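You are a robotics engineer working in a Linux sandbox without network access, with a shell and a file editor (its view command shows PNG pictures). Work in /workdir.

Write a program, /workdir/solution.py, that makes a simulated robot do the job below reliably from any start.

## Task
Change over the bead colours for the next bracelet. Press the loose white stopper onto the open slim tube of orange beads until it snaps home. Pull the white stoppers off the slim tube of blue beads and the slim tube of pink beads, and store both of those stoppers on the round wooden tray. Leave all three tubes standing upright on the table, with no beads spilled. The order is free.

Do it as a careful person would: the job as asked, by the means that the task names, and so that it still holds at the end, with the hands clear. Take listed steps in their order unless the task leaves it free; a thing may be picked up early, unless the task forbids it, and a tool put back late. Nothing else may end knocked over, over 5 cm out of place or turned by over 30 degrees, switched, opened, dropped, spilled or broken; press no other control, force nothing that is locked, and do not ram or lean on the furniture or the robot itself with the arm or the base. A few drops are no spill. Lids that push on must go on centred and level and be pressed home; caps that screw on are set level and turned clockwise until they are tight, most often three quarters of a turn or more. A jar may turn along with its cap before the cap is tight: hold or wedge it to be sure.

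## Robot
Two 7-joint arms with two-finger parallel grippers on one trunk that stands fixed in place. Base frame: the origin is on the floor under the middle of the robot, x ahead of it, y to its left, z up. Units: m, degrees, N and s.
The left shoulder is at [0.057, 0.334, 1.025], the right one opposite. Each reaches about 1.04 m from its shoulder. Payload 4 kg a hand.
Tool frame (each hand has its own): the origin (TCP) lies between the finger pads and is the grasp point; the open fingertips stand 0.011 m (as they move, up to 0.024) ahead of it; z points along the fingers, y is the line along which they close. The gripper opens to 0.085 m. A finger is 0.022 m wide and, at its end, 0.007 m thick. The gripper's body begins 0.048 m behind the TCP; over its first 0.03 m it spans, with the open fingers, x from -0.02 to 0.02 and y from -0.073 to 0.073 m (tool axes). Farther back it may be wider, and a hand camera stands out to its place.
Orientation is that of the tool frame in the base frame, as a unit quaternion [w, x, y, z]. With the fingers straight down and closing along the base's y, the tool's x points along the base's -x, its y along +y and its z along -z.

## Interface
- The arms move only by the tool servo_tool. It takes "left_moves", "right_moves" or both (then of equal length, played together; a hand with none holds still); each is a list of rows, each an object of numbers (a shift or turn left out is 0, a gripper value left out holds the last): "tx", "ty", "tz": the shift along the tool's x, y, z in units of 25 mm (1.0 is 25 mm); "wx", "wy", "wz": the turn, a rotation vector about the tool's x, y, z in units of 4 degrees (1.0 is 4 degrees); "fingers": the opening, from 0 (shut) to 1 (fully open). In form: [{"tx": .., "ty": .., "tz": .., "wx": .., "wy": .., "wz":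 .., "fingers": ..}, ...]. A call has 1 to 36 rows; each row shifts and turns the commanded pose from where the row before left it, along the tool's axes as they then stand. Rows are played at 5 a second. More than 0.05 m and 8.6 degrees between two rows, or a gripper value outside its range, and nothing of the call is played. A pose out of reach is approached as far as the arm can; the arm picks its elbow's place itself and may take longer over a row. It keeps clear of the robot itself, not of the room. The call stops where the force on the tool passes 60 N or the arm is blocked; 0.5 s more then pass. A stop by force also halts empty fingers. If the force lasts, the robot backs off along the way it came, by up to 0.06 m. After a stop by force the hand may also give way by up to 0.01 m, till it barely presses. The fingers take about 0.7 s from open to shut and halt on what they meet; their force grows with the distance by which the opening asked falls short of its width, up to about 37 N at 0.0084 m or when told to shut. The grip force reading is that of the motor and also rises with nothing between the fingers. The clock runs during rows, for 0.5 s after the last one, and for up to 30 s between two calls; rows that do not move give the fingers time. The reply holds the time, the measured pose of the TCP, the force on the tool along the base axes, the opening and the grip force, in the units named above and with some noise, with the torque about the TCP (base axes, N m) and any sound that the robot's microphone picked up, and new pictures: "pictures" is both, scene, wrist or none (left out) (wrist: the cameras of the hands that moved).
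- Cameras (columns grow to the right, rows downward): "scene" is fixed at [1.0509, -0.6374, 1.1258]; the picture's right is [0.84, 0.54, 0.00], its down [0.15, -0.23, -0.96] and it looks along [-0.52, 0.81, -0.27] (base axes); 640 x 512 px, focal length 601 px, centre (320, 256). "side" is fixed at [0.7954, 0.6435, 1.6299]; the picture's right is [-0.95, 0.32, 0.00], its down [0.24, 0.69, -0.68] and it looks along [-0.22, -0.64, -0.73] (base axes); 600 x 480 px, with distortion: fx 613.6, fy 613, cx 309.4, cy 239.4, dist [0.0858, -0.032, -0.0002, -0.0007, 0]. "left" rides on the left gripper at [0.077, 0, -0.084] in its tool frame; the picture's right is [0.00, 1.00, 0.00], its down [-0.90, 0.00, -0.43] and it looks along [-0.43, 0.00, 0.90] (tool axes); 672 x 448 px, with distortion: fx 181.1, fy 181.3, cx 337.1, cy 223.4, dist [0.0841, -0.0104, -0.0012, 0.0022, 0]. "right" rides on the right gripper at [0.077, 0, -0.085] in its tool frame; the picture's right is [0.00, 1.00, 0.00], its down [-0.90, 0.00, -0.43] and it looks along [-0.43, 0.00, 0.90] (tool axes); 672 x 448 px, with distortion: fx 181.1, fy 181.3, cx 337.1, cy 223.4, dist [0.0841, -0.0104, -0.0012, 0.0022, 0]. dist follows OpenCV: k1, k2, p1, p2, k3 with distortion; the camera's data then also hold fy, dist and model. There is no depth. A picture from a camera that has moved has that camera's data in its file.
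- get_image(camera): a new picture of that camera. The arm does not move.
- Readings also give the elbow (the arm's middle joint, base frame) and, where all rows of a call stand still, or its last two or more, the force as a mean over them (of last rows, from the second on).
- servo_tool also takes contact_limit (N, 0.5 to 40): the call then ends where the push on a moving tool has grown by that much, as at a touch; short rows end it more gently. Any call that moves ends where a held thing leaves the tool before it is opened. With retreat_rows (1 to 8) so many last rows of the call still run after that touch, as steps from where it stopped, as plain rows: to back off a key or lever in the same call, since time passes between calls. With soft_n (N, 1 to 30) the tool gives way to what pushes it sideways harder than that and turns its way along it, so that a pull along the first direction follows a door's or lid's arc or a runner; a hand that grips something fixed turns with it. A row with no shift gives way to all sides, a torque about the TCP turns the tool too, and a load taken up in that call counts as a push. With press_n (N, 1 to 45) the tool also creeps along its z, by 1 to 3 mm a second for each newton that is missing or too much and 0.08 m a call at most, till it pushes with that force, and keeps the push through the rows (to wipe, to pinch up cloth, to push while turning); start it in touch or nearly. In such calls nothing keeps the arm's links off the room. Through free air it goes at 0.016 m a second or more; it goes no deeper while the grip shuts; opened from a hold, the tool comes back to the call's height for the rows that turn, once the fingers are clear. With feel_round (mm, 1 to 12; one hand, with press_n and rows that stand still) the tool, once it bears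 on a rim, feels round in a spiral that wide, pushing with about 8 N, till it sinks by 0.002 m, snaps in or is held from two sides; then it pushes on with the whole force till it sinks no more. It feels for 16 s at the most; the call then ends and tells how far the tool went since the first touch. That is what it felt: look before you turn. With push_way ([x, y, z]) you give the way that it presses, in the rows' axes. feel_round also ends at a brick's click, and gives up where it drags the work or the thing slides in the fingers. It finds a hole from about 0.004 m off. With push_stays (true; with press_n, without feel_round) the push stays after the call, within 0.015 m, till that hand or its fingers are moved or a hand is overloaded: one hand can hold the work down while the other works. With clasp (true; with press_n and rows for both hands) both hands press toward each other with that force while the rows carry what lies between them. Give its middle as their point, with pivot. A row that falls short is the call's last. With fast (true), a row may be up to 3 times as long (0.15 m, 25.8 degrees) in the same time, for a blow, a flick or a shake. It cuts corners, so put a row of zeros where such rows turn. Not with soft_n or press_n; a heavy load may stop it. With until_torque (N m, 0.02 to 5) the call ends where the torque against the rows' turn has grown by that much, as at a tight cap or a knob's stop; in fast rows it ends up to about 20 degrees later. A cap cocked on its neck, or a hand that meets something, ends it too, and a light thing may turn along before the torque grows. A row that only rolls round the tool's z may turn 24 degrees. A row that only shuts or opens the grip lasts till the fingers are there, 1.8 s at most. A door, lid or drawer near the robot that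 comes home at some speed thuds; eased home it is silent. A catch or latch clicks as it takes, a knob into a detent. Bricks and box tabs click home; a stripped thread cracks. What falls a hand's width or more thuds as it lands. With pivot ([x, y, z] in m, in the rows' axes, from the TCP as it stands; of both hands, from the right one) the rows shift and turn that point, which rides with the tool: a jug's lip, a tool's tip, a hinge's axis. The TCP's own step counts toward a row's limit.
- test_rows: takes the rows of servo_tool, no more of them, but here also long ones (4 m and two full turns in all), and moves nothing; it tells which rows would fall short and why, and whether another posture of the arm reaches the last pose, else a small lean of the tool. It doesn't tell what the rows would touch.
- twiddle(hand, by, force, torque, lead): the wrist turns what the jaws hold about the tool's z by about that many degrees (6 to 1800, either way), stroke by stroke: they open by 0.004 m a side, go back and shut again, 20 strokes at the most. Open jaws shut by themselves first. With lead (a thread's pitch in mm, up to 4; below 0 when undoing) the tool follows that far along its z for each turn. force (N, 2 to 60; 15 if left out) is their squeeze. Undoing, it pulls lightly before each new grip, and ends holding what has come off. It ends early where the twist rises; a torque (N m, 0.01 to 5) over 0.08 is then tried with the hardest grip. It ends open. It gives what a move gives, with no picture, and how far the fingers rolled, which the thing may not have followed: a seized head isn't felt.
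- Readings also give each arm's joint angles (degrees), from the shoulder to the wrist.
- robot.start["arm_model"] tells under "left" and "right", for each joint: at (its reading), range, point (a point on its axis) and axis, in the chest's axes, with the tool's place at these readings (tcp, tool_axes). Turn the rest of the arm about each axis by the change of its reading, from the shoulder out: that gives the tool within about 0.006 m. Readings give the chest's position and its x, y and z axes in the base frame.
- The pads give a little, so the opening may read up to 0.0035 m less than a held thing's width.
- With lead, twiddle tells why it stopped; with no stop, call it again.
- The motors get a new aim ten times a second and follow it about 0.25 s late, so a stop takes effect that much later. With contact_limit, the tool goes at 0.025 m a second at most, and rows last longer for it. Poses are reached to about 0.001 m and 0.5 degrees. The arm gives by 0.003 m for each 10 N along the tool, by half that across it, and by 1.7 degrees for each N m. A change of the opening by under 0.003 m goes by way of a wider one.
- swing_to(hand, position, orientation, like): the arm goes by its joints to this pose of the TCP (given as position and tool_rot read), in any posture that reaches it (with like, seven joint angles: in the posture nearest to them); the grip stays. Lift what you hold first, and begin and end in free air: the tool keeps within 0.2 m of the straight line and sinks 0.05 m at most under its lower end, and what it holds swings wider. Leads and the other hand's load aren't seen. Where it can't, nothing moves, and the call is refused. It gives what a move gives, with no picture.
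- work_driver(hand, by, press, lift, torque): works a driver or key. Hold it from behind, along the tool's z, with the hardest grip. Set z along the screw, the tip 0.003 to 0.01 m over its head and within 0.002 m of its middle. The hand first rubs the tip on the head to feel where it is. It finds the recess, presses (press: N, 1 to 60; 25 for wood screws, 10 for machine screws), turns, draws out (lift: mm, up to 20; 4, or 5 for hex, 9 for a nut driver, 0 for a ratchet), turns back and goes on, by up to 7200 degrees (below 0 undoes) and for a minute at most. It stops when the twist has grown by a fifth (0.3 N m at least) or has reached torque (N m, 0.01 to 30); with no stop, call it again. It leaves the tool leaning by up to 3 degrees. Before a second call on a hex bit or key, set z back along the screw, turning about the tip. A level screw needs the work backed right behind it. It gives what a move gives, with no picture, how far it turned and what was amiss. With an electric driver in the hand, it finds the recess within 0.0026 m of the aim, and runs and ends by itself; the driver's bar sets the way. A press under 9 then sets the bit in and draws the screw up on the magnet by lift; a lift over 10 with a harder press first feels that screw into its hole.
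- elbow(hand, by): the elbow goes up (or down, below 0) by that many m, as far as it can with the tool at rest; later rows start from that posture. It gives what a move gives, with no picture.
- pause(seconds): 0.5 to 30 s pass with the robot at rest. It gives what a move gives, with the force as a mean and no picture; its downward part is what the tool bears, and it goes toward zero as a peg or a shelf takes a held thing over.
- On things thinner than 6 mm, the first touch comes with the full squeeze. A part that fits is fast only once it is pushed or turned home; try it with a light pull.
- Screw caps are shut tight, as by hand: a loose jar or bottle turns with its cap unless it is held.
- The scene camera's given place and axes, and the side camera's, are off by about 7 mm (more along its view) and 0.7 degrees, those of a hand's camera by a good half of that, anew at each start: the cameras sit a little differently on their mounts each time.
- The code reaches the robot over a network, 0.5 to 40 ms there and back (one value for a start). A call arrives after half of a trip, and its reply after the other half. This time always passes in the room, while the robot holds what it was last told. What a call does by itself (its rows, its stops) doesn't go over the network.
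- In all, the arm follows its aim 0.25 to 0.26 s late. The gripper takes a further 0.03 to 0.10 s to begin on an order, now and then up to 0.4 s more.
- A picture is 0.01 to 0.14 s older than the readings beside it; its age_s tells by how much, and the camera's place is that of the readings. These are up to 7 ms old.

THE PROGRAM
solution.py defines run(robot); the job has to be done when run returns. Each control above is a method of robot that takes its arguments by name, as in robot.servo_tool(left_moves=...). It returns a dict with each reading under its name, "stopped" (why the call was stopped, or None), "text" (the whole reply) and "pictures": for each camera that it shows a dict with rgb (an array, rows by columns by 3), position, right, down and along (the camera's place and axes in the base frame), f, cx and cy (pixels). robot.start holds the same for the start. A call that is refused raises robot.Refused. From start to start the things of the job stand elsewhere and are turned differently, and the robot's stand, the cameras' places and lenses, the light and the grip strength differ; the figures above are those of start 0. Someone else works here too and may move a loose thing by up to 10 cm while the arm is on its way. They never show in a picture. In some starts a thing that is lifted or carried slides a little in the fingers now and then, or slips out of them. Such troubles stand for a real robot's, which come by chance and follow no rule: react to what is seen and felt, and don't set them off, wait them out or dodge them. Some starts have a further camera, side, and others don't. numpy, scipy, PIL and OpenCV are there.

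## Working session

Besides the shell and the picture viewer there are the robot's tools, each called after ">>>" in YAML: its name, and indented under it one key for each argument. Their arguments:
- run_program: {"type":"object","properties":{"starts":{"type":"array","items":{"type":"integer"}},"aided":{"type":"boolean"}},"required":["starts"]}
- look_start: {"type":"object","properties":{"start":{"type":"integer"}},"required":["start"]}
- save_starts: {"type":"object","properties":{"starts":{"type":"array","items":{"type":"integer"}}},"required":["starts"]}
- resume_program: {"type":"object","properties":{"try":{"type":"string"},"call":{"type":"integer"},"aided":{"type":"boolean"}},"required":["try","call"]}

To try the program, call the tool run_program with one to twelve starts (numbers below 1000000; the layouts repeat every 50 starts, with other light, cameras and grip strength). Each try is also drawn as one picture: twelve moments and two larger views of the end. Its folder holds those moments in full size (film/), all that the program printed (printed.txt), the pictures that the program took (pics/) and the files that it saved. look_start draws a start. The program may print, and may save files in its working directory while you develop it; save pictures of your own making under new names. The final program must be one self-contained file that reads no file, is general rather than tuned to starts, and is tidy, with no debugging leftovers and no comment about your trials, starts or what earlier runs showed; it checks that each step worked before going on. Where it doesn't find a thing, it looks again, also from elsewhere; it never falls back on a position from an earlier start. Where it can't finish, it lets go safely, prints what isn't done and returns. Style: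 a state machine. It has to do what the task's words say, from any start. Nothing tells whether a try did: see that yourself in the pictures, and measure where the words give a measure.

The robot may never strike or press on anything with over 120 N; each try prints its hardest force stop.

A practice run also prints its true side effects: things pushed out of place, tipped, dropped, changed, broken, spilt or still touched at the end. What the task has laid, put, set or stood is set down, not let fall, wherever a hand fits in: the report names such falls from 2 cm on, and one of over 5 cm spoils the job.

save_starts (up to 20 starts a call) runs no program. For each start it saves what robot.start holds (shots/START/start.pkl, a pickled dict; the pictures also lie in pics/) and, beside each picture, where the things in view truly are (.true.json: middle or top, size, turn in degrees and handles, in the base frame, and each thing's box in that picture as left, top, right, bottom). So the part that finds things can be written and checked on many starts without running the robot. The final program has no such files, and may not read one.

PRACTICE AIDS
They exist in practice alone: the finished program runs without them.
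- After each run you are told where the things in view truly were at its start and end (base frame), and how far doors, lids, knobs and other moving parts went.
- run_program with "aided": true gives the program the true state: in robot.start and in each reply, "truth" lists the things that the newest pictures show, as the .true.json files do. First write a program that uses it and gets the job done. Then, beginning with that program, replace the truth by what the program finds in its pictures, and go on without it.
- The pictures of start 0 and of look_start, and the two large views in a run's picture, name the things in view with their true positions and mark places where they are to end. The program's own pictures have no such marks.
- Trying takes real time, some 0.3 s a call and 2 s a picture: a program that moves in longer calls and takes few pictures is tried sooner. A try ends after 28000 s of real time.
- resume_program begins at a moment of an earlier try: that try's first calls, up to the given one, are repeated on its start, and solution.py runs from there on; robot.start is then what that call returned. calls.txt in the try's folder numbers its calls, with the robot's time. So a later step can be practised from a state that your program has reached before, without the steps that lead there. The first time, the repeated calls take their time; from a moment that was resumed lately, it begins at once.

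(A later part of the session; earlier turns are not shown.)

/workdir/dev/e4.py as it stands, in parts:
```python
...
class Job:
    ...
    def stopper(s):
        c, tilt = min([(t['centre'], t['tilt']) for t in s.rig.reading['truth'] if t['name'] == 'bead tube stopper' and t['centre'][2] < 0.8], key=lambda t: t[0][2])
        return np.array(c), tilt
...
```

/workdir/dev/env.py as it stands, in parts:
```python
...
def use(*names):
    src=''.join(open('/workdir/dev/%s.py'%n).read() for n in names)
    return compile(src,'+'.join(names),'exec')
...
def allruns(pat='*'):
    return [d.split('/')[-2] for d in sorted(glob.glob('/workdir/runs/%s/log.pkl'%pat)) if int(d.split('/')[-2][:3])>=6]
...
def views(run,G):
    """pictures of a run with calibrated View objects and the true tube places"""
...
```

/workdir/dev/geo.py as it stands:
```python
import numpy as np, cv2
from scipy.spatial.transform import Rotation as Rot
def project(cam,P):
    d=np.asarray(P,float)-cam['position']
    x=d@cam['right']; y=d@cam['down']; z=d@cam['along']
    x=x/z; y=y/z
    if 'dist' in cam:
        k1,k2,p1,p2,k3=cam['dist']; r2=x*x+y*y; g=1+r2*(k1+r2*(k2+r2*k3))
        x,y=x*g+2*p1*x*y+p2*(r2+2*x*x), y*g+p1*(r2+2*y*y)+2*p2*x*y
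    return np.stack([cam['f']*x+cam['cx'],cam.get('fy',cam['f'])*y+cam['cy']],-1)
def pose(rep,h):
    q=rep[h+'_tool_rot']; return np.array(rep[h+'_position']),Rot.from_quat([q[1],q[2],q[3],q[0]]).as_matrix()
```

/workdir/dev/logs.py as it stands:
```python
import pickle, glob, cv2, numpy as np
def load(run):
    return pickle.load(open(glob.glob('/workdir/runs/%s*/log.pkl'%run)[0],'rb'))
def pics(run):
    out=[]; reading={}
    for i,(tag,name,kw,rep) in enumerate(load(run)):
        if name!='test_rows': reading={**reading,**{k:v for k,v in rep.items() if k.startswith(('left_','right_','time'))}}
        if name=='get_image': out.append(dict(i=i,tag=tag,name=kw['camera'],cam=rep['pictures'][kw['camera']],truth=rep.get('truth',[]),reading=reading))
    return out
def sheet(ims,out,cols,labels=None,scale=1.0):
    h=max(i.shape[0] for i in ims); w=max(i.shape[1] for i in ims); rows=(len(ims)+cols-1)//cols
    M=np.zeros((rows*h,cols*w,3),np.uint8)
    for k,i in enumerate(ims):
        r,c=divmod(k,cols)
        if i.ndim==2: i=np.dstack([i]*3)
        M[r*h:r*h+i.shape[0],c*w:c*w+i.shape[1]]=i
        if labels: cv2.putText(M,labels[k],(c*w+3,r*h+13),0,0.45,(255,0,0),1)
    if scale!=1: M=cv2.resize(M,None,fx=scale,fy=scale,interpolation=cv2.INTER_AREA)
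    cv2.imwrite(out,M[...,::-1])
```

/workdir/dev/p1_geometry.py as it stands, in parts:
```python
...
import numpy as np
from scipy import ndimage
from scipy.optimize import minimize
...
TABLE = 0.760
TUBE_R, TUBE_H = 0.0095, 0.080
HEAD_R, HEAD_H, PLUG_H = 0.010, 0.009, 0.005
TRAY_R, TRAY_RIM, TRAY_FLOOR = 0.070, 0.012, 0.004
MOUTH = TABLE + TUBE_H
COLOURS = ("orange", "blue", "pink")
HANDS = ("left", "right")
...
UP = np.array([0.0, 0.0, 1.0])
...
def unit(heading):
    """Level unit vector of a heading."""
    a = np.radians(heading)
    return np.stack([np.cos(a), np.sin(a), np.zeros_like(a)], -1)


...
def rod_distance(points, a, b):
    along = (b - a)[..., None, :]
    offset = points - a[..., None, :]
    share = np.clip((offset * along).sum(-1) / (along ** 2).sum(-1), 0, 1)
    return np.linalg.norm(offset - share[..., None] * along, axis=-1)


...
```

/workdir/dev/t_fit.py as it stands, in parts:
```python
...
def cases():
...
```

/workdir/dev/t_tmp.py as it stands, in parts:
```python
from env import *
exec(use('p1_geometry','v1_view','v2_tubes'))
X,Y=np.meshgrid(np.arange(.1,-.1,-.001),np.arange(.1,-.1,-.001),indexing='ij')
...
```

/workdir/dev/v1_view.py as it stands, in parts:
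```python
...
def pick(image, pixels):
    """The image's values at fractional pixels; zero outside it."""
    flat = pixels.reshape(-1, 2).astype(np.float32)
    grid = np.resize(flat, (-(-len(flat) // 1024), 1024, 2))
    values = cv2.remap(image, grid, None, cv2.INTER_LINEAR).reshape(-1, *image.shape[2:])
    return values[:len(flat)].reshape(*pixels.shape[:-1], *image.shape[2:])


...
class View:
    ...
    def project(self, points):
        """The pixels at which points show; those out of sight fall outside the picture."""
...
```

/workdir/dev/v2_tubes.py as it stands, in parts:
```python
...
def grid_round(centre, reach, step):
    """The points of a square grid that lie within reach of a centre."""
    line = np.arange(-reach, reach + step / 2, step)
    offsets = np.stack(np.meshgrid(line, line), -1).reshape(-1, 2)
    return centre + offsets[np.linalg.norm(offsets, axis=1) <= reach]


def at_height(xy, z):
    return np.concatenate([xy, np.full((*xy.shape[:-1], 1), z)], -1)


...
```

View /workdir/dev/m1.png

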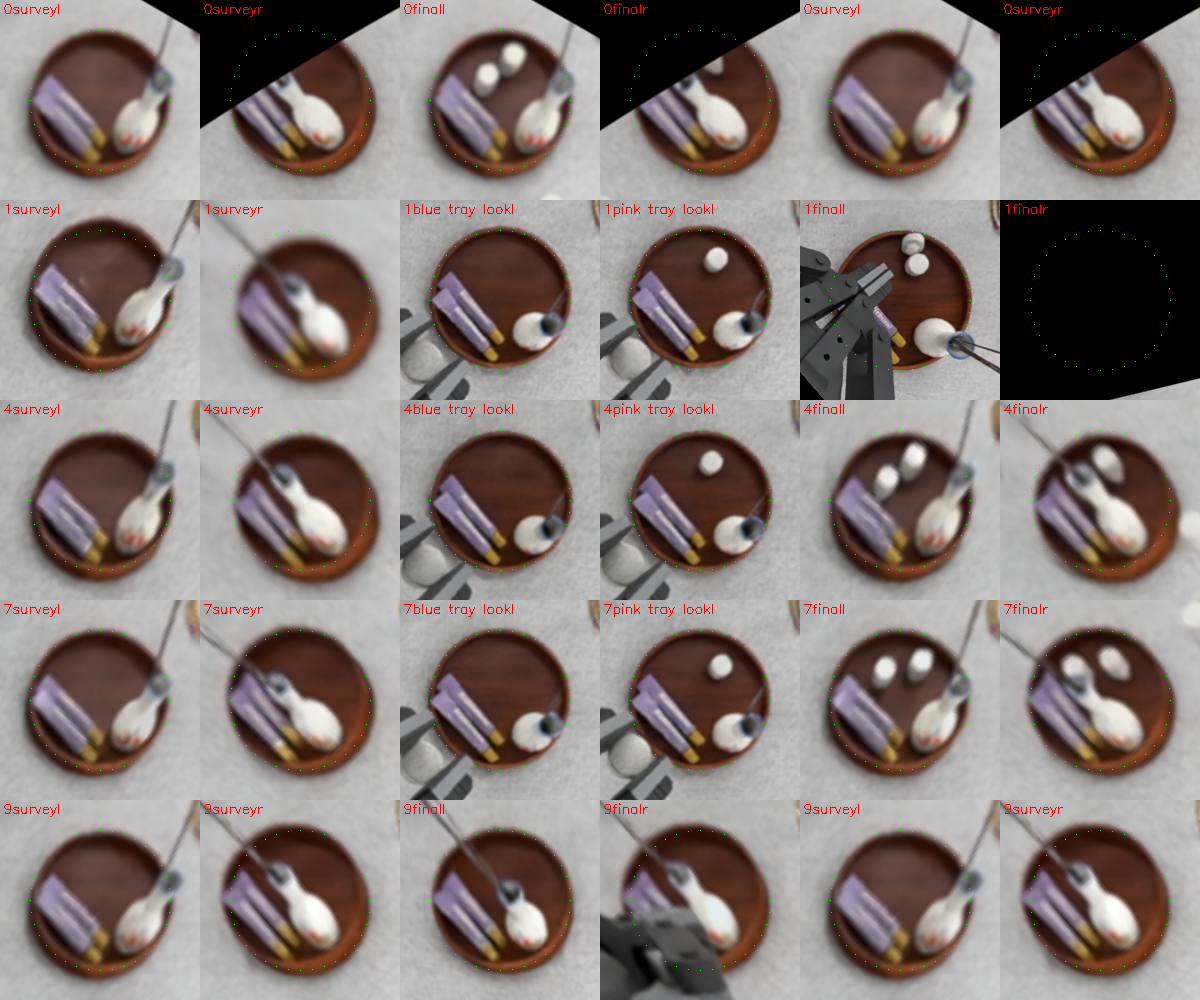

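```bash
cd /workdir/dev; cat > v3_stopper.py <<'E'


# ------------------------------------------------------------------ finding a stopper

RESTS = [(0.0, 0.0), (180.0, 0.0), *itertools.product((47.5, 94.0), np.arange(0.0, 360.0, 15.0))]
CELL, WINDOW = 0.0007, 24  # a patch round a stopper: its cells' size, and their number from middle to edge


def rest_height(tilt):
    """How high the middle of the head is when a stopper rests at a tilt."""
    cos, sin = math.cos(math.radians(tilt)), math.sin(math.radians(tilt))
    return max((HEAD_H / 2 + PLUG_H) * cos + PLUG_R * sin, HEAD_H / 2 * abs(cos) + HEAD_R * sin)


def facing(view, points):
    """Unit vectors across, up and along the lines of sight to points."""
    along = points - view.position
    along /= np.linalg.norm(along, axis=-1, keepdims=True)
    across = np.cross(along, UP + 1e-3)
    across /= np.linalg.norm(across, axis=-1, keepdims=True)
    return across, np.cross(across, along), along


def round_about(view, image, points, radius, count=8):
    """An image's values on a circle round each point, as the camera faces it."""
    across, upward, _ = facing(view, points)
    circle = radius * unit(np.linspace(0, 360, count, endpoint=False))
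    return pick(image, view.project(points[:, None] + circle[:, :1] * across[:, None] + circle[:, 1:2] * upward[:, None]))


def pale(view):
    """Where a picture shows something as light and colourless as the table or a stopper."""
    return ((view.grey > 0.5) & (np.ptp(view.rgb, axis=2) < 0.1)).astype(np.float32)


def warm_spots(view, points, tubes):
    """How much warmer than its surroundings each point is, as white plastic is on this table; NaN if hidden."""
    warmth = view.rgb[..., 0] - view.rgb[..., 2]
    plain = cv2.erode(pale(view), np.ones((3, 3)))
    around = round_about(view, np.dstack([warmth * plain, plain]), points, 0.018, 12).mean(1)
    within = round_about(view, np.dstack([warmth, plain, view.grey]), points, 0.004, 4)
    spots = within[..., 0].mean(1) - around[:, 0] / (around[:, 1] + 1e-6)
    spots *= (within[..., 1].min(1) > 0.9) * np.clip(2 * around[:, 1] - 0.5, 0, 1)
    hidden = within[..., 2].min(1) < 0.45
    for xy in tubes:
        for top in at_height(xy, TABLE) + np.linspace(0.01, 0.085, 6)[:, None] * UP:
            hidden |= rod_distance(top[None], view.position[None], points)[:, 0] < 0.017
    return np.where(hidden, np.nan, spots)


def stopper_sightings(views, centre, reach, tubes):
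    """Places on the table that may hold a stopper, the likeliest first, with their strengths."""
    places = grid_round(centre, reach, 0.003)
    spots = np.array([warm_spots(view, at_height(places, TABLE + 0.009), tubes) for view in views])
    seen = np.isfinite(spots)
    weakest = np.where(seen, spots, 1).min(0)
    strength = (weakest + np.nansum(spots, 0) / len(views)) / 2 * seen.any(0)
    sightings = []
    while strength.max() > 0.008 and len(sightings) < 6:
        best = strength.argmax()
        sightings.append((places[best], strength[best]))
        strength[np.linalg.norm(places - places[best], axis=1) < 0.025] = 0
    return sightings


def cast(origins, ray, axis, radius, low, high):
    """Where parallel rays enter a cylinder (infinity if they miss it), and its normals there."""
    height, rise = origins @ axis, ray @ axis + 1e-9
    radial, sweep = origins - height[..., None] * axis, ray - rise * axis
    middle = -(radial @ sweep) / (sweep @ sweep + 1e-12)
    inside = radius ** 2 - ((radial + middle[..., None] * sweep) ** 2).sum(-1)
    half = np.sqrt(np.maximum(inside, 0) / (sweep @ sweep + 1e-12))
    first, last = np.sort([(low - height) / rise, (high - height) / rise], axis=0)
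    entry = np.maximum(middle - half, first)
    normal = np.where((first > middle - half)[..., None], -np.sign(rise) * axis,
                      (radial + entry[..., None] * sweep) / radius)
    return np.where((inside > 0) & (entry < np.minimum(middle + half, last)), entry, np.inf), normal


def without_shading(patch):
    return patch - cv2.GaussianBlur(patch, (0, 0), 0.003 / CELL, borderType=cv2.BORDER_REPLICATE)


def stopper_layers(frame, tilt, bearing, blur):
    """Patches that add up to a stopper's look under any light, when its top leans by tilt toward a bearing."""
    across, upward, ray = frame
    line = np.arange(-2 * WINDOW - 0.5, 2 * WINDOW + 1) * CELL / 2
    origins = line[:, None, None] * upward + line[:, None] * across
    axis = UP * math.cos(math.radians(tilt)) + unit(np.float64(bearing)) * math.sin(math.radians(tilt))
    head, head_normal = cast(origins, ray, axis, HEAD_R, -HEAD_H / 2, HEAD_H / 2)
    plug, plug_normal = cast(origins, ray, axis, PLUG_R, -HEAD_H / 2 - PLUG_H, 0.0)
    body = np.isfinite(np.minimum(head, plug))
    points = origins + np.where(body, np.minimum(head, plug), 0)[..., None] * ray
    normal = np.where((head < plug)[..., None], head_normal, plug_normal)
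    height = points @ axis
    nook = np.hypot(np.linalg.norm(points - height[..., None] * axis, axis=-1) - PLUG_R, height + HEAD_H / 2)
    flat = origins @ np.column_stack([across, upward]) / HEAD_R
    lit = np.dstack([body, normal, np.exp(-(nook / 0.002) ** 2), flat])
    shadow = np.exp(-(flat ** 2).sum(-1, keepdims=True) / 2.5) * np.dstack([~body, flat])
    layers = np.dstack([lit * body[..., None], shadow * ~body[..., None]]).astype(np.float32)
    layers = layers.reshape(2 * WINDOW + 1, 2, 2 * WINDOW + 1, 2, -1).mean((1, 3))
    return without_shading(cv2.GaussianBlur(layers, (0, 0), blur / CELL))


def match_stopper(view, xy, reach, rests=RESTS):
    """For each way of resting: how well it explains the picture within reach of a place, and where."""
    centre = np.append(xy, TABLE + 0.008)
    frame = across, upward, _ = facing(view, centre)
    slack = round(reach / CELL)
    line = np.arange(-WINDOW - slack, WINDOW + slack + 1) * CELL
    pixels = view.project(centre + line[:, None, None] * upward + line[:, None] * across)
    pixel = CELL * len(line) / math.sqrt(1 + abs(np.linalg.det(pixels[[-1, 0], [0, -1]] - pixels[0, 0])))
    patch = pick(view.rgb, pixels)
    foreign = (patch.max(2) < 0.42) | (np.ptp(patch, axis=2) > 0.17)
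    foreign = ndimage.binary_dilation(foreign, iterations=min(math.ceil(1.5 * pixel / CELL), WINDOW))
    if foreign.mean() > 0.7:
        return np.zeros(len(rests)), np.tile(xy, (len(rests), 1))
    nearest = ndimage.distance_transform_edt(foreign, return_distances=False, return_indices=True)
    disc = np.hypot(*np.mgrid[-WINDOW:WINDOW + 1, -WINDOW:WINDOW + 1]) <= WINDOW - 2
    windows = sliding_window_view(without_shading(patch.mean(2)[tuple(nearest)]), disc.shape)[..., disc]
    energy = disc.sum() * (windows.var(-1) + 0.005 ** 2)
    fits, places = [], []
    for tilt, bearing in rests:
        layers = stopper_layers(frame, tilt, bearing, 0.7 * pixel)[disc]
        layers -= layers.mean(0)
        gram = layers.T @ layers + 0.05 * np.eye(layers.shape[1], dtype=np.float32)
        explained = ((windows @ (layers @ np.linalg.inv(np.linalg.cholesky(gram)).T)) ** 2).sum(-1) / energy
        peak = np.array(np.unravel_index(explained.argmax(), explained.shape))
        sight = centre + CELL * (peak - slack) @ [upward, across] - view.position
        places.append((view.position + sight * (TABLE + rest_height(tilt) - view.position[2]) / sight[2])[:2])
        fits.append(-math.log(1 - explained.max()))
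    return np.array(fits), np.array(places)
E
sed -i 's/^HEAD_R, HEAD_H, PLUG_H = 0.010, 0.009, 0.005/HEAD_R, HEAD_H, PLUG_R, PLUG_H = 0.010, 0.009, 0.0055, 0.005/; s/^from scipy import ndimage/from numpy.lib.stride_tricks import sliding_window_view\nfrom scipy import ndimage/' p1_geometry.py
cat > t_find.py <<'E'
from t_fit import *
K=cases()
for k in K:
    t0=time.time()
    V=[k['v']['left'],k['v']['right']]
    S=stopper_sightings(V,np.array([.7,0]),.5,list(k['tubes'].values())); t1=time.time()
    s='%-11s %-9s'%(k['run'],k['tag'])
    for xy,st in S[:4]:
        f=[match_stopper(v,xy,.005,RESTS[:2]+RESTS[2::3])[0].max() for v in V]
        d=np.linalg.norm(xy-k['c'][:2])
        s+=' | %s %2.0f %.1f %.1f'%('TRUE %4.1f'%(d*1000) if d<.02 else '%4.2f %4.2f'%tuple(xy-k['tray']),st*1000,*f)
    S=stopper_sightings([k['v']['hover']],k['c'][:2],.12,list(k['tubes'].values()))
    s+=' || '+' '.join('%d:%d'%(1000*np.linalg.norm(xy-k['c'][:2]),st*1000) for xy,st in S[:3])
    S=stopper_sightings([k['v']['near']],k['c'][:2],.12,list(k['tubes'].values()))
    s+=' || '+' '.join('%d:%d'%(1000*np.linalg.norm(xy-k['c'][:2]),st*1000) for xy,st in S[:3])
    print(s)
print(t1-t0)
E
export OMP_NUM_THREADS=1; python t_find.py
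```

```text
006_start0  up        | TRUE  5.7 41 1.5 1.7 | 0.17 -0.41 33 0.0 0.8 | 0.12 -0.46 25 0.0 0.3 | 0.15 0.07 15 0.5 0.0 || 2:38 105:10 || 2:31 53:8
007_start1  up        | TRUE  4.0 32 1.2 1.4 | 0.29 -0.10 25 0.7 0.6 | 0.15 -0.43 24 0.9 0.5 | 0.25 -0.02 23 0.5 0.5 || 3:38 108:10 113:8 || 6:37 76:11 114:8
007_start2  up        | 0.22 0.15 38 0.9 0.6 | 0.14 0.13 31 0.6 0.7 | TRUE  6.1 29 1.0 2.3 | 0.33 0.08 24 0.6 0.7 || 3:34 100:9 106:8 || 4:36
007_start3  up        | TRUE  4.1 36 1.1 1.2 | 0.01 -0.06 22 0.6 0.0 | -0.37 0.38 19 0.3 0.4 | 0.22 0.14 16 0.5 0.5 || 3:45 66:9 91:8 || 4:37 112:10 54:8
007_start4  up        | TRUE  2.2 41 1.7 1.7 | -0.37 0.33 19 0.0 0.5 | 0.16 -0.42 19 0.6 0.7 | 0.26 -0.03 15 0.4 0.4 || 4:45 109:10 || 3:34 69:16
007_start5  up        | 0.15 0.02 32 0.8 0.7 | 0.00 -0.07 28 0.9 0.5 | TRUE  4.2 27 1.3 1.7 | 0.15 0.13 25 0.5 0.6 || 2:17 103:8 || 2:29 52:8
007_start7  up        | TRUE  5.1 30 1.4 1.7 | 0.22 0.15 21 1.1 0.5 | 0.15 0.07 20 0.5 0.7 | -0.36 0.33 20 0.3 0.7 || 2:32 || 6:26
007_start8  up        | TRUE  2.2 41 1.4 1.7 | 0.16 0.05 20 0.6 0.8 | -0.13 -0.26 19 0.3 0.6 | 0.22 0.15 19 0.5 0.5 || 3:40 106:10 || 6:34 56:8
007_start9  up        | TRUE  1.0 34 1.2 1.9 | 0.22 0.15 30 0.9 0.6 | -0.37 0.36 24 0.4 0.6 | 0.15 -0.43 22 0.7 0.4 || 2:36 || 2:34 63:8
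008_start10 tilt -30  | TRUE  4.1 31 1.4 1.5 | 0.32 -0.09 17 0.6 0.7 | -0.36 0.39 17 0.3 0.6 | 0.34 -0.07 16 0.5 0.6 || 3:43 91:13 49:8 || 6:40 35:8 84:8
008_start10 side -30  | TRUE  1.0 35 1.3 1.2 | 0.16 -0.41 25 0.4 0.7 | -0.36 0.38 18 0.5 0.6 | 0.16 0.08 16 0.3 0.7 || 4:36 111:11 64:9 || 2:28 39:8
008_start10 down 0    | TRUE  6.1 36 1.5 1.1 | 0.16 -0.41 29 0.7 0.8 | 0.31 -0.10 19 0.5 0.6 | 0.16 0.07 18 0.4 0.7 || 3:45 93:10 || 4:40 55:8
008_start10 side 150  | TRUE  3.2 36 1.5 1.3 | 0.16 -0.41 34 0.6 0.7 | -0.36 0.39 20 0.3 0.7 | 0.22 0.15 19 0.5 0.9 || 3:41 90:13 || 3:34 43:9 58:9
008_start10 tilt 150  | TRUE  2.0 33 1.3 1.6 | 0.16 -0.41 19 0.5 0.7 | 0.32 -0.10 18 0.6 0.6 | -0.37 0.38 18 0.3 0.6 || 6:45 114:12 108:9 || 4:37 63:8 52:8
008_start10 up 0      | TRUE  6.1 36 1.8 1.5 | -0.36 0.38 18 0.4 0.7 | 0.16 -0.43 17 0.3 0.6 | 0.15 0.13 17 0.8 0.6 || 3:46 92:8 56:8 || 4:42 56:9 55:8
008_start13 tilt 20   | 0.14 0.12 34 0.5 0.5 | TRUE  4.5 31 1.5 1.2 | 0.14 0.02 26 0.6 0.9 | 0.22 0.15 25 0.4 0.3 || 2:40 106:12 106:10 || 4:30
008_start13 side 20   | TRUE  2.2 35 1.0 1.7 | 0.21 0.15 31 0.5 0.8 | 0.14 0.12 31 0.6 0.7 | 0.14 0.02 29 0.6 1.1 || 0:39 76:11 106:10 || 3:37 79:9 56:8
008_start15 tilt -40  | TRUE  2.2 36 0.8 1.2 | -0.36 0.39 21 0.2 0.7 | 0.22 0.14 17 0.6 0.5 | 0.14 0.06 15 0.6 0.6 || 2:21 79:8 118:8 || 2:36
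008_start16 tilt -10  | TRUE  3.2 36 1.8 1.4 | 0.16 -0.43 20 0.8 0.7 | 0.21 0.15 19 0.5 0.4 | 0.15 0.05 18 0.6 0.7 || 4:49 53:19 118:13 || 6:37 114:31 55:8
008_start17 tilt 80   | TRUE  2.0 39 1.0 1.3 | 0.16 -0.41 28 0.5 0.7 | -0.36 0.34 22 0.0 0.6 | 0.16 0.09 22 0.4 0.6 || 0:39 111:12 88:9 || 2:34 102:8
008_start17 side 80   | TRUE  2.0 38 1.6 1.2 | 0.14 0.13 25 0.6 0.8 | 0.14 -0.18 21 0.6 0.6 | -0.36 0.33 21 0.0 0.6 || 0:41 || 0:44 39:9 89:9
008_start17 down 0    | TRUE  3.2 39 1.1 1.3 | 0.15 0.13 24 0.7 0.4 | -0.36 0.33 24 0.1 0.5 | 0.16 -0.42 23 0.6 0.6 || 4:46 108:9 82:8 || 4:43 54:8
008_start17 side 260  | TRUE  1.0 38 0.9 1.2 | 0.26 -0.11 27 0.5 0.6 | -0.35 0.33 23 0.0 0.8 | 0.22 0.15 22 0.7 0.7 || 0:40 111:11 66:8 || 2:37 52:12 107:8
008_start17 tilt 260  | TRUE  2.0 37 0.9 2.5 | -0.35 0.33 21 0.0 0.7 | 0.15 0.13 21 0.6 0.5 | 0.15 0.06 19 0.5 1.0 || 2:39 111:9 110:8 || 4:31
008_start17 up 0      | TRUE  2.2 40 1.3 2.3 | -0.36 0.33 26 0.1 0.7 | 0.16 -0.41 20 0.4 0.6 | 0.15 -0.46 19 0.4 0.4 || 4:39 59:8 || 3:36 81:8
008_start19 tilt -40  | TRUE  1.0 36 1.1 1.4 | 0.21 0.15 20 0.8 0.9 | -0.37 0.34 19 0.0 0.5 | 0.16 0.05 19 0.9 0.6 || 2:35 69:8 || 2:32 117:8
008_start19 side -40  | TRUE  2.0 39 1.3 0.9 | 0.16 0.05 21 0.6 0.6 | -0.37 0.35 20 0.0 0.4 | 0.21 0.15 16 0.8 0.4 || 0:34 99:9 31:8 || 0:33 117:12
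008_start21 tilt -10  | -0.00 -0.06 32 0.7 0.0 | TRUE  2.0 32 0.7 1.3 | 0.15 0.07 25 0.5 0.4 | -0.36 0.42 22 0.2 0.6 || 3:32 29:8 || 2:35 53:9 48:8
008_start21 side -10  | -0.00 -0.06 37 0.7 0.0 | TRUE  2.0 37 1.0 1.5 | 0.15 0.03 27 0.8 0.7 | 0.15 0.07 26 0.6 0.5 || 3:36 36:8 || 3:33 53:8 42:8
008_start21 down 0    | TRUE  3.0 44 1.4 1.0 | 0.15 0.07 26 0.5 0.5 | -0.00 -0.06 25 0.6 0.0 | 0.21 0.15 20 0.9 0.5 || 4:45 103:9 || 6:42 76:8
008_start21 side 170  | TRUE  2.2 37 0.9 1.4 | 0.15 0.07 26 0.7 0.6 | -0.36 0.43 21 0.4 0.6 | 0.00 -0.06 21 0.5 0.4 || 6:39 37:8 || 4:29 52:11
008_start21 tilt 170  | -0.00 -0.06 37 0.7 0.0 | TRUE  1.0 35 1.2 1.7 | 0.15 0.07 24 0.5 0.6 | -0.36 0.44 24 0.0 0.6 || 3:38 36:8 || 3:33
008_start21 up 0      | TRUE  2.0 37 1.0 1.8 | 0.15 0.07 24 0.4 0.5 | -0.36 0.42 23 0.2 0.7 | -0.01 0.36 14 0.5 0.4 || 4:44 || 2:37
0.43794941902160645
```

```bash
cd /workdir/dev; python - <<'E'
s=open('v3_stopper.py').read()
s=s.replace('''    """How much warmer than its surroundings each point is, as white plastic is on this table; NaN if hidden."""
    warmth = view.rgb[..., 0] - view.rgb[..., 2]
''','''    """How much warmer and lighter than the table round it each point is, as white plastic is; NaN if hidden."""
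    warmth = view.rgb[..., 0] - view.rgb[..., 2] + 0.08 * view.grey
''')
open('v3_stopper.py','w').write(s)
E
cat > v4_tray.py <<'E'


# ------------------------------------------------------------------ finding the tray and what else is about

def brown(view):
    """Where a picture shows the tray's dark, reddish wood."""
    red, green, blue = np.moveaxis(view.rgb, 2, 0)
    return ((red < 0.68) & (red - green > 0.07) & (np.abs(green - blue) < 0.75 * (red - green))).astype(np.float32)


def find_tray(views, centre, reach):
    """The place within reach that looks most like the tray's middle, and its best score (1 at most)."""
    woods = [brown(view) for view in views]
    radii = TRAY_R + np.array([-0.012, -0.007, -0.002, 0.002, 0.007, 0.012])
    circles = radii[:, None, None] * unit(np.linspace(0, 360, 24, endpoint=False))
    for step in (0.01, 0.0015):
        places = grid_round(centre, reach, step)
        points = at_height(places, TABLE + 0.009)[:, None, None] + circles
        scores = np.array([pick(wood, view.project(points)).mean(-1) @ np.sign(TRAY_R - radii) / 3
                           for view, wood in zip(views, woods)])
        best = (scores ** 3).sum(0).argmax()
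        centre, reach = places[best], 0.02
    return centre, scores[:, best].max()


def whiteness(view, xy, height, radius):
    """The share of a ball of that radius over each place that shows as white."""
    white = pale(view) * (view.grey > 0.7).astype(np.float32)
    points = at_height(xy, TABLE + height)
    return (round_about(view, white, points, radius, 12).mean(1) + round_about(view, white, points, radius / 2).mean(1)) / 2


def find_vase(views, tray):
    """Where the white vase stands in the tray, or None."""
    places = grid_round(tray, TRAY_R - 0.022, 0.002)
    shares = np.mean([whiteness(view, places, 0.022, 0.015) for view in views], 0)
    return places[shares >= shares.max() - 0.05].mean(0) if shares.max() > 0.5 else None


def tray_contents(view, tray, vase):
    """The cells of the tray's floor that are covered, and the places of the stoppers among them."""
    cells = grid_round(tray, TRAY_R - 0.009, 0.003)
    points = at_height(cells, TABLE + 0.011)
    covered = (pick(brown(view), view.project(points)) < 0.3) & (pick(view.grey, view.project(points)) > 0.45)
    shares = whiteness(view, cells, 0.012, 0.006)
    for height in np.linspace(0.02, 0.07, 4) if vase is not None else ():
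        shares *= rod_distance(at_height(vase, TABLE + height)[None], view.position[None], points)[:, 0] > 0.021
    stoppers = []
    while shares.max() > 0.85:
        patch = np.linalg.norm(cells - cells[shares.argmax()], axis=1) < 0.014
        stoppers.append(cells[patch & (shares > 0.85)].mean(0))
        shares[np.linalg.norm(cells - stoppers[-1], axis=1) < 0.014] = 0
    return cells[covered], stoppers


def bare(views, places):
    """For each place, how many of the views show plain table there."""
    points = at_height(places, TABLE + 0.003)
    return np.sum([pick(pale(view), view.project(points)) > 0.5 for view in views], 0)


def cap_strength(view, xy):
    """How much the top of a tube looks like a stopper: above 0 for one, below for none."""
    places = at_height(grid_round(xy, 0.005, 0.0025), MOUTH + 0.007)
    within = round_about(view, view.rgb, places, 0.004, 6)
    warmth = within[..., 0] - within[..., 2] + 0.08 * (within.mean(2) - 1)
    return (np.median(warmth, axis=1) * (np.ptp(within, axis=2).max(1) < 0.12) * (within.min((1, 2)) > 0.6)).max()
E
cat > t_tray.py <<'E'
from env import *
exec(use('p1_geometry','v1_view','v2_tubes','v3_stopper','v4_tray'))
for run in allruns():
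    P=views(run,globals()); s=run
    for tag in dict.fromkeys(p['tag'] for p in P):
        V=[p for p in P if p['tag']==tag and p['name'] in HANDS]
        if tag=='survey' or tag.endswith('tray look'):
            t0=time.time(); tray=V[0]['tray']; vs=[p['view'] for p in V]
            xy,sc=find_tray(vs,np.array([.8,0]),.5) if tag=='survey' else find_tray(vs,tray+.03,.15)
            vase=find_vase(vs,xy); cells,st=tray_contents(vs[0],xy,vase)
            s+=' | %s %s %.2f v%s %d %s'%(tag[:4],(xy-tray)*1000,sc,None if vase is None else (vase-tray-[-.035,-.028])*1000,len(cells),[(p-tray)*1000 for p in st])
    print(s.replace('array',''))
E
export OMP_NUM_THREADS=1; python t_tray.py; python t_find.py | cut -c1-100,130-170 | awk 'NR%3==0'
```

```text
006_start0 | surv [-6.   1.5] 0.63 v[ 5.6 -0.9] 492 []
007_start1 | surv [-10.  -7.] 0.73 v[ 5.7 -1.7] 473 [([-53., -50.])] | blue [2.5 1. ] 0.75 v[1.  2.8] 341 [] | pink [ 4.  -0.5] 0.73 v[2.3 1.5] 381 [([ 41.5, -16. ])]
007_start2 | surv [-1.5  3. ] 0.60 v[6.7 1.3] 441 []
007_start3 | surv [-3.  3.] 0.59 v[ 7.2 -1.3] 454 []
007_start4 | surv [-4.5 -1.5] 0.59 v[ 3.8 -2. ] 481 [] | blue [-0.5 -2. ] 0.75 v[-1.5  0. ] 341 [] | pink [-0.5 -0.5] 0.76 v[-2.2  3.5] 373 [([ 37.5, -10.5])]
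007_start5 | surv [-1.5  3. ] 0.61 v[ 7.  -0.6] 441 []
007_start7 | surv [0.  1.5] 0.59 v[6.1 0.9] 454 [] | blue [2.5 1. ] 0.76 v[1.5 2. ] 346 [] | pink [1. 1.] 0.75 v[0.3 3.6] 392 [([ 34. , -20.2])]
007_start8 | surv [-3.  0.] 0.55 v[ 7.4 -2.8] 463 []
007_start9 | surv [-9.   1.5] 0.59 v[ 5.4 -0.5] 458 []
008_start10 | surv [-11.5   7. ] 0.72 v[ 5.9 -0.2] 464 []
008_start13 | surv [-4.5 -4.5] 0.56 v[ 5.6 -4. ] 503 []
008_start14 | surv [-3.   1.5] 0.61 v[ 6.4 -0.3] 504 [([-41. ,  27.9]), ([-25.,  29.])]
008_start15 | surv [-3.   1.5] 0.59 v[ 7.8 -1.4] 433 []
008_start16 | surv [-3.  3.] 0.60 v[6.7 2.1] 503 []
008_start17 | surv [-3.   1.5] 0.61 v[ 4.5 -0.4] 449 []
008_start19 | surv [-6.   1.5] 0.61 v[ 2.4 -1.2] 466 []
008_start21 | surv [-3.  3.] 0.57 v[ 9.7 -1.3] 422 []
007_start2  up        | TRUE  6.1 43 1.0 2.3 | 0.22 0.15 34 0.9 0.6 | 0.15 0.13 31 0.7 0.8 | 0.33 0.104:12 || 4:51 55:12 34:11
007_start5  up        | 0.00 -0.07 31 0.9 0.5 | TRUE  4.2 31 1.5 1.7 | 0.15 0.02 30 0.8 0.7 | 0.15 0 108:9 || 2:41 60:12 55:10
007_start9  up        | TRUE  2.0 45 1.2 1.8 | 0.22 0.15 26 0.9 0.6 | 0.15 -0.43 21 0.7 0.4 | -0.37 8 99:12 || 3:50 119:16 54:11
008_start10 down 0    | TRUE  2.0 40 1.0 1.0 | 0.16 -0.41 31 0.7 0.8 | 0.31 -0.10 17 0.5 0.6 | 0.26 14 111:11 || 4:47 57:16 57:14
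008_start10 up 0      | TRUE  6.3 36 1.8 1.5 | 0.16 -0.41 19 0.4 0.6 | 0.15 0.02 14 0.9 1.0 | 0.23 0 117:16 || 4:51 56:18 54:14
008_start15 tilt -40  | TRUE  5.4 36 0.8 1.2 | 0.22 0.14 16 0.6 0.5 | 0.01 -0.06 14 0.5 0.0 | 0.14 066:10 || 0:49 45:12 53:9
008_start17 side 80   | TRUE  5.8 34 1.5 1.1 | 0.15 0.13 28 0.6 0.8 | 0.14 -0.18 19 0.6 0.6 | 0.16 -5 104:12 || 6:50 56:16 53:14
008_start17 tilt 260  | TRUE  5.8 41 0.9 2.4 | 0.15 0.13 23 0.6 0.5 | 0.14 0.02 15 0.7 1.0 | 0.16 -0 111:16 || 3:50 57:12 30:11
008_start19 side -40  | TRUE  3.2 37 1.3 0.9 | -0.38 0.35 15 0.1 0.5 | 0.26 -0.01 15 0.5 0.5 | 0.15 2 99:12 || 5:44 117:12 42:9
008_start21 down 0    | TRUE  4.2 48 1.4 1.0 | -0.00 -0.06 26 0.6 0.0 | 0.21 0.15 19 0.9 0.5 | 0.15 1 86:10 || 4:50 52:15 53:13
008_start21 up 0      | TRUE  3.2 53 1.1 1.8 | 0.15 0.07 16 0.6 0.3 | -0.36 0.43 15 0.4 0.5 | 0.28 - 30:10 || 4:50 54:11 60:10
```

```bash
cd /workdir/dev; cat > t_cap.py <<'E'
from env import *
exec(use('p1_geometry','v1_view','v2_tubes','v3_stopper','v4_tray'))
from collections import defaultdict
R=defaultdict(list)
for run in allruns():
    P=views(run,globals())
    for p in P:
        if p['name'] not in HANDS: continue
        t=p['tag'].split()
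        if t[-1]=='survey':
            for c in COLOURS: R['survey',c!='orange'].append((cap_strength(p['view'],p['tubes'][c])*1000,run[4:],p['name'],c))
        elif t[0] in COLOURS and p['name']=='right' and t[1] in('hover','near','held','capped','up','pulled'):
            c=t[0]; on=(t[1] in('capped','up'))if c=='orange' else t[1] in('hover','near','held')
            R[t[1],on].append((cap_strength(p['view'],p['tubes'][c])*1000,run[4:],p['name'],c))
for k in sorted(R):
    v=np.array([x[0] for x in R[k]]); print(k,len(v),np.percentile(v,[0,5,25,50,75,95,100]).round(0))
E
export OMP_NUM_THREADS=1; python t_cap.py; cat t_plan.py t_route.py
```

```text
('capped', True) 7 [ 0.  9. 37. 42. 43. 44. 44.]
('held', False) 8 [-2. -1.  0.  2.  4.  6.  6.]
('held', True) 9 [23. 27. 36. 41. 46. 49. 50.]
('hover', False) 8 [-9. -9. -7. -5. -2. -1. -1.]
('hover', True) 9 [37. 39. 48. 50. 55. 57. 57.]
('near', False) 8 [-5. -5. -2.  0.  4.  6.  6.]
('near', True) 9 [30. 33. 39. 40. 46. 48. 48.]
('pulled', False) 9 [-11.  -9.  -4.  -2.   0.   4.   5.]
('survey', False) 82 [-32.  -7.  -2.   0.   8.  27.  64.]
('survey', True) 164 [ 13.  33.  42.  46.  50.  57. 100.]
('up', False) 9 [-17. -17. -13.  -9.  -5.  -2.   0.]
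('up', True) 5 [39. 40. 48. 52. 57. 58. 59.]
import json,time
exec(open('/workdir/dev/p1_geometry.py').read()+open('/workdir/dev/p2_plan.py').read())
np.set_printoptions(precision=3,suppress=True)
def glue(tr):
    o=[]
    for a,b in (((-.058,.008),(.004,.062)),((-.041,.002),(.02,.056))):
        for t in np.linspace(0,1,15):
            for e in (-.005,0,.005): o.append([tr[0]+a[0]+(b[0]-a[0])*t-e*.66,tr[1]+a[1]+(b[1]-a[1])*t+e*.75])
    return np.array(o)
for tr in [(.884,.081),(.884,.031),(.884,-.019),(.834,-.019),(.784,.081)]:
    sc=Scene(); sc.tray=np.array(tr); sc.vase=sc.tray+[-.035,-.028]; sc.on_tray=glue(tr)
    t=time.time(); l,s,r=best_tray_lane('left',sc,0.004,(45.,52.,59.),True); t=time.time()-t
    sc.on_tray=np.vstack([sc.on_tray,ring(s,0.007,0,0,10)[:,:2]])
    l2,s2,r2=best_tray_lane('left',sc,0.004,(45.,52.,59.),False)
    print(tr,'%.1fs'%t,s-tr,l[2,3:],round(r,4),'|',s2-tr,l2[2,3:],round(r2,4), 'right',best_tray_lane('right',sc,0.004,(45.,52.,59.),False)[2])
L=json.load(open('/workdir/dev/layouts.json'))
for k,l in L.items():
    sc=Scene(); sc.tray=np.array(l['tray'][:2]); sc.vase=sc.tray+[-.035,-.028]; sc.tubes={c:np.array(v) for c,v in l['tubes'].items()}; sc.loose=sc.tray-[.214,.151]
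    t=time.time(); row=[]
    po,pr=best_pickup('left',sc.loose,.766,sc.obstacles('loose')); sc.loose=None
    for c in 'obp':
        st,r=best_stance(sc.tubes[c],'left',sc.obstacles(c)); row.append('%s %3d %s'%(c,r*1000,st and (int(st.hold[0]),int(st.hold[1]),int(st.pinch[0]),int(st.pinch[1]))))
    print(k,'pick %3d'%(pr*1000),int(po[0]),int(po[1]),row,'%.1fs'%(time.time()-t))
import json,time
src=''.join(open('/workdir/dev/%s.py'%n).read() for n in ('p1_geometry','p2_plan','p3_rig'))
exec(src)
np.set_printoptions(precision=3,suppress=True)
L=json.load(open('/workdir/dev/layouts.json'))
print({h:spare_reach(h,LOOKOUT[h]) for h in HANDS}, wrist_of(LOOKOUT['left']),spare_reach('left',ASIDE['left']))
class R(Rig):
    def __init__(s): s.pose=dict(LOOKOUT)
for k,l in L.items():
    sc=Scene(); sc.tray=np.array(l['tray'][:2]); sc.vase=sc.tray+[-.035,-.028]; sc.tubes={c:np.array(v) for c,v in l['tubes'].items()}; sc.loose=sc.tray-[.214,.151]
    r=R(); out=[]; t=time.time()
    def go(g):
        p=r.route(g)
        if p is None: out.append('NONE%s'%[round(float(spare_reach(h,g[h])),3) for h in g]); r.pose.update(g); return
        out.append(len(p['left'])); r.pose={h:p[h][-1] for h in HANDS}
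    po,pr=best_pickup('left',sc.loose,.766,sc.obstacles('loose')); go({'left':pinch_lane(sc.loose,.766,*po)[0]}); sc.loose=None
    for c in 'obp':
        st,rm=best_stance(sc.tubes[c],'left',sc.obstacles(c))
        if st is None: out.append('x'); continue
        ln=st.lanes(sc.tubes[c]); go({h:ln[h][0] for h in HANDS})
        if c!='o': go({'left':pinch_lane(sc.tray+[.03,0],.77,-55,57)[0]})
    go(LOOKOUT)
    print(k,out,'%.1f'%(time.time()-t))
```

```bash
cd /workdir/dev; export OMP_NUM_THREADS=1; time python t_plan.py 2>&1 | cut -c1-190
```

```text
(0.884, 0.081) 0.9s [ 0.036 -0.006] [-58.  59.] 0.0127 | [0.018 0.018] [-58.  45.] 0.0143 right -0.0001838088301975233
(0.884, 0.031) 0.8s [ 0.036 -0.006] [-58.  59.] 0.0127 | [0.018 0.018] [-51.  52.] 0.0143 right 0.0012627859630271769
(0.884, -0.019) 0.8s [ 0.03  -0.006] [-58.  59.] 0.0105 | [0.018 0.018] [-51.  52.] 0.0119 right 0.0012627859630271769
(0.834, -0.019) 1.0s [ 0.036 -0.012] [-65.  59.] 0.0129 | [0.024 0.018] [-51.  52.] 0.0173 right 0.005171278193278526
(0.784, 0.081) 1.2s [ 0.03  -0.018] [-79.  59.] 0.017 | [0.024 0.018] [-51.  52.] 0.0181 right 0.006646435419465764
0 pick  28 -50 55 ['o  19 (70, 70, -60, 55)', 'b  19 (60, 70, -70, 55)', 'p  19 (60, 70, -70, 55)'] 0.2s
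1 pick  25 30 55 ['o  21 (70, 70, -70, 45)', 'b  16 (0, 70, -100, 55)', 'p  19 (70, 70, -60, 55)'] 0.1s
2 pick  13 20 55 ['o  19 (60, 70, -70, 55)', 'b  19 (60, 70, -70, 55)', 'p  19 (60, 70, -70, 55)'] 0.1s
3 pick  38 20 55 ['o  12 (60, 70, -40, 55)', 'b  19 (60, 70, -70, 55)', 'p  19 (60, 70, -70, 55)'] 0.1s
4 pick  51 -50 55 ['o  19 (80, 70, -50, 55)', 'b  19 (60, 70, -70, 55)', 'p  19 (50, 70, -80, 55)'] 0.1s
5 pick  41 -40 55 ['o  19 (70, 70, -60, 55)', 'b  19 (80, 70, -50, 55)', 'p  19 (60, 70, -70, 55)'] 0.1s
6 pick  -4 -100 55 ['o  19 (60, 70, -70, 55)', 'b  12 (100, 70, -50, 45)', 'p  19 (60, 70, -70, 55)'] 0.1s
7 pick  63 -50 55 ['o  16 (80, 70, -20, 55)', 'b  19 (60, 70, -70, 55)', 'p  19 (60, 70, -70, 55)'] 0.1s
8 pick 134 -50 55 ['o  19 (70, 70, -60, 55)', 'b  19 (70, 70, -60, 55)', 'p  19 (50, 70, -80, 55)'] 0.1s
9 pick  28 0 55 ['o  21 (70, 70, -70, 45)', 'b  19 (50, 70, -80, 45)', 'p  19 (40, 70, -90, 55)'] 0.1s
10 pick  35 -40 55 ['o  16 (60, 70, -40, 55)', 'b  19 (60, 70, -70, 55)', 'p  19 (50, 70, -80, 55)'] 0.1s
11 pick   7 -60 55 ['o  19 (60, 70, -70, 55)', 'b  19 (90, 70, -40, 55)', 'p  19 (50, 70, -80, 55)'] 0.1s
12 pick  36 -50 55 ['o  19 (60, 70, -70, 55)', 'b  19 (50, 70, -80, 55)', 'p -1000 None'] 0.1s
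13 pick  50 -50 55 ['o  19 (60, 70, -70, 55)', 'b  14 (40, 70, -60, 55)', 'p  19 (90, 70, -40, 55)'] 0.1s
14 pick  28 -70 55 ['o  19 (60, 70, -70, 55)', 'b  19 (60, 70, -70, 55)', 'p  19 (70, 70, -60, 55)'] 0.1s
15 pick  78 -50 55 ['o  19 (60, 70, -70, 55)', 'b  21 (70, 70, -70, 45)', 'p  16 (10, 70, -100, 55)'] 0.1s
16 pick  89 -50 55 ['o  18 (80, 70, -40, 55)', 'b  19 (60, 70, -70, 55)', 'p  18 (30, 70, -90, 55)'] 0.1s
17 pick  85 -50 55 ['o  19 (70, 70, -60, 55)', 'b  19 (80, 70, -50, 55)', 'p  19 (60, 70, -70, 55)'] 0.1s
18 pick  37 30 55 ['o  19 (60, 70, -70, 55)', 'b  20 (80, 66, -70, 55)', 'p  19 (50, 70, -80, 55)'] 0.1s
19 pick  26 -70 55 ['o  21 (70, 70, -70, 45)', 'b  16 (0, 70, -100, 55)', 'p  19 (50, 70, -80, 55)'] 0.1s
20 pick  35 -40 55 ['o  19 (60, 70, -70, 55)', 'b  19 (60, 70, -70, 55)', 'p  19 (80, 70, -50, 55)'] 0.1s
21 pick  91 -50 55 ['o  19 (70, 70, -60, 55)', 'b  19 (60, 70, -70, 55)', 'p  19 (30, 70, -100, 55)'] 0.1s
22 pick  58 -50 55 ['o  19 (60, 70, -70, 55)', 'b  19 (50, 70, -80, 55)', 'p  19 (60, 70, -70, 55)'] 0.1s
23 pick  39 -30 55 ['o  16 (60, 70, -40, 55)', 'b  19 (40, 70, -90, 55)', 'p  19 (70, 70, -60, 55)'] 0.1s
24 pick  84 -50 55 ['o  19 (70, 70, -60, 55)', 'b  19 (40, 70, -90, 55)', 'p  19 (60, 70, -70, 55)'] 0.1s
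25 pick  37 -10 55 ['o  21 (90, 70, -50, 45)', 'b  19 (80, 70, -50, 55)', 'p  15 (0, 70, -100, 55)'] 0.1s
26 pick  39 -50 55 ['o -1000 None', 'b  19 (60, 70, -70, 55)', 'p  19 (60, 70, -70, 55)'] 0.1s
27 pick  70 -50 55 ['o  19 (60, 70, -70, 55)', 'b  19 (60, 70, -70, 55)', 'p  19 (60, 70, -70, 55)'] 0.1s
28 pick  39 -70 55 ['o  19 (60, 70, -70, 55)', 'b  19 (60, 70, -70, 55)', 'p  20 (70, 66, -80, 55)'] 0.1s
29 pick  32 -50 55 ['o  19 (60, 70, -70, 55)', 'b  19 (70, 70, -60, 55)', 'p  19 (50, 70, -80, 55)'] 0.1s
30 pick  34 30 55 ['o  19 (70, 70, -60, 55)', 'b  13 (90, 70, -10, 55)', 'p  19 (30, 70, -100, 55)'] 0.1s
31 pick  69 -50 55 ['o  18 (70, 70, -50, 55)', 'b -28 (60, 62, -40, 55)', 'p  19 (60, 70, -70, 55)'] 0.1s
32 pick  36 -50 55 ['o  19 (60, 70, -70, 55)', 'b  19 (40, 70, -90, 55)', 'p  19 (60, 70, -70, 55)'] 0.1s
33 pick  31 -30 55 ['o  19 (60, 70, -70, 55)', 'b  19 (80, 70, -50, 55)', 'p  19 (60, 70, -70, 55)'] 0.1s
34 pick  31 -30 45 ['o  21 (70, 70, -70, 45)', 'b  18 (20, 70, -100, 55)', 'p  21 (100, 70, -40, 45)'] 0.1s
35 pick  33 -100 55 ['o  19 (60, 70, -70, 55)', 'b  19 (60, 70, -70, 55)', 'p  20 (60, 66, -90, 55)'] 0.1s
36 pick  30 -50 55 ['o  18 (70, 70, -50, 55)', 'b  16 (20, 70, -80, 55)', 'p  19 (60, 70, -70, 55)'] 0.1s
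37 pick  27 -60 55 ['o  21 (100, 70, -40, 45)', 'b  19 (60, 70, -70, 55)', 'p  19 (50, 70, -80, 55)'] 0.1s
38 pick  48 -50 55 ['o  21 (60, 70, -80, 45)', 'b  19 (70, 70, -60, 45)', 'p  19 (30, 70, -100, 55)'] 0.1s
39 pick  29 -70 45 ['o  19 (70, 70, -60, 55)', 'b -1000 None', 'p   8 (100, 70, -30, 55)'] 0.1s
real	0m14.687s
user	0m13.173s
sys	0m1.448s
```

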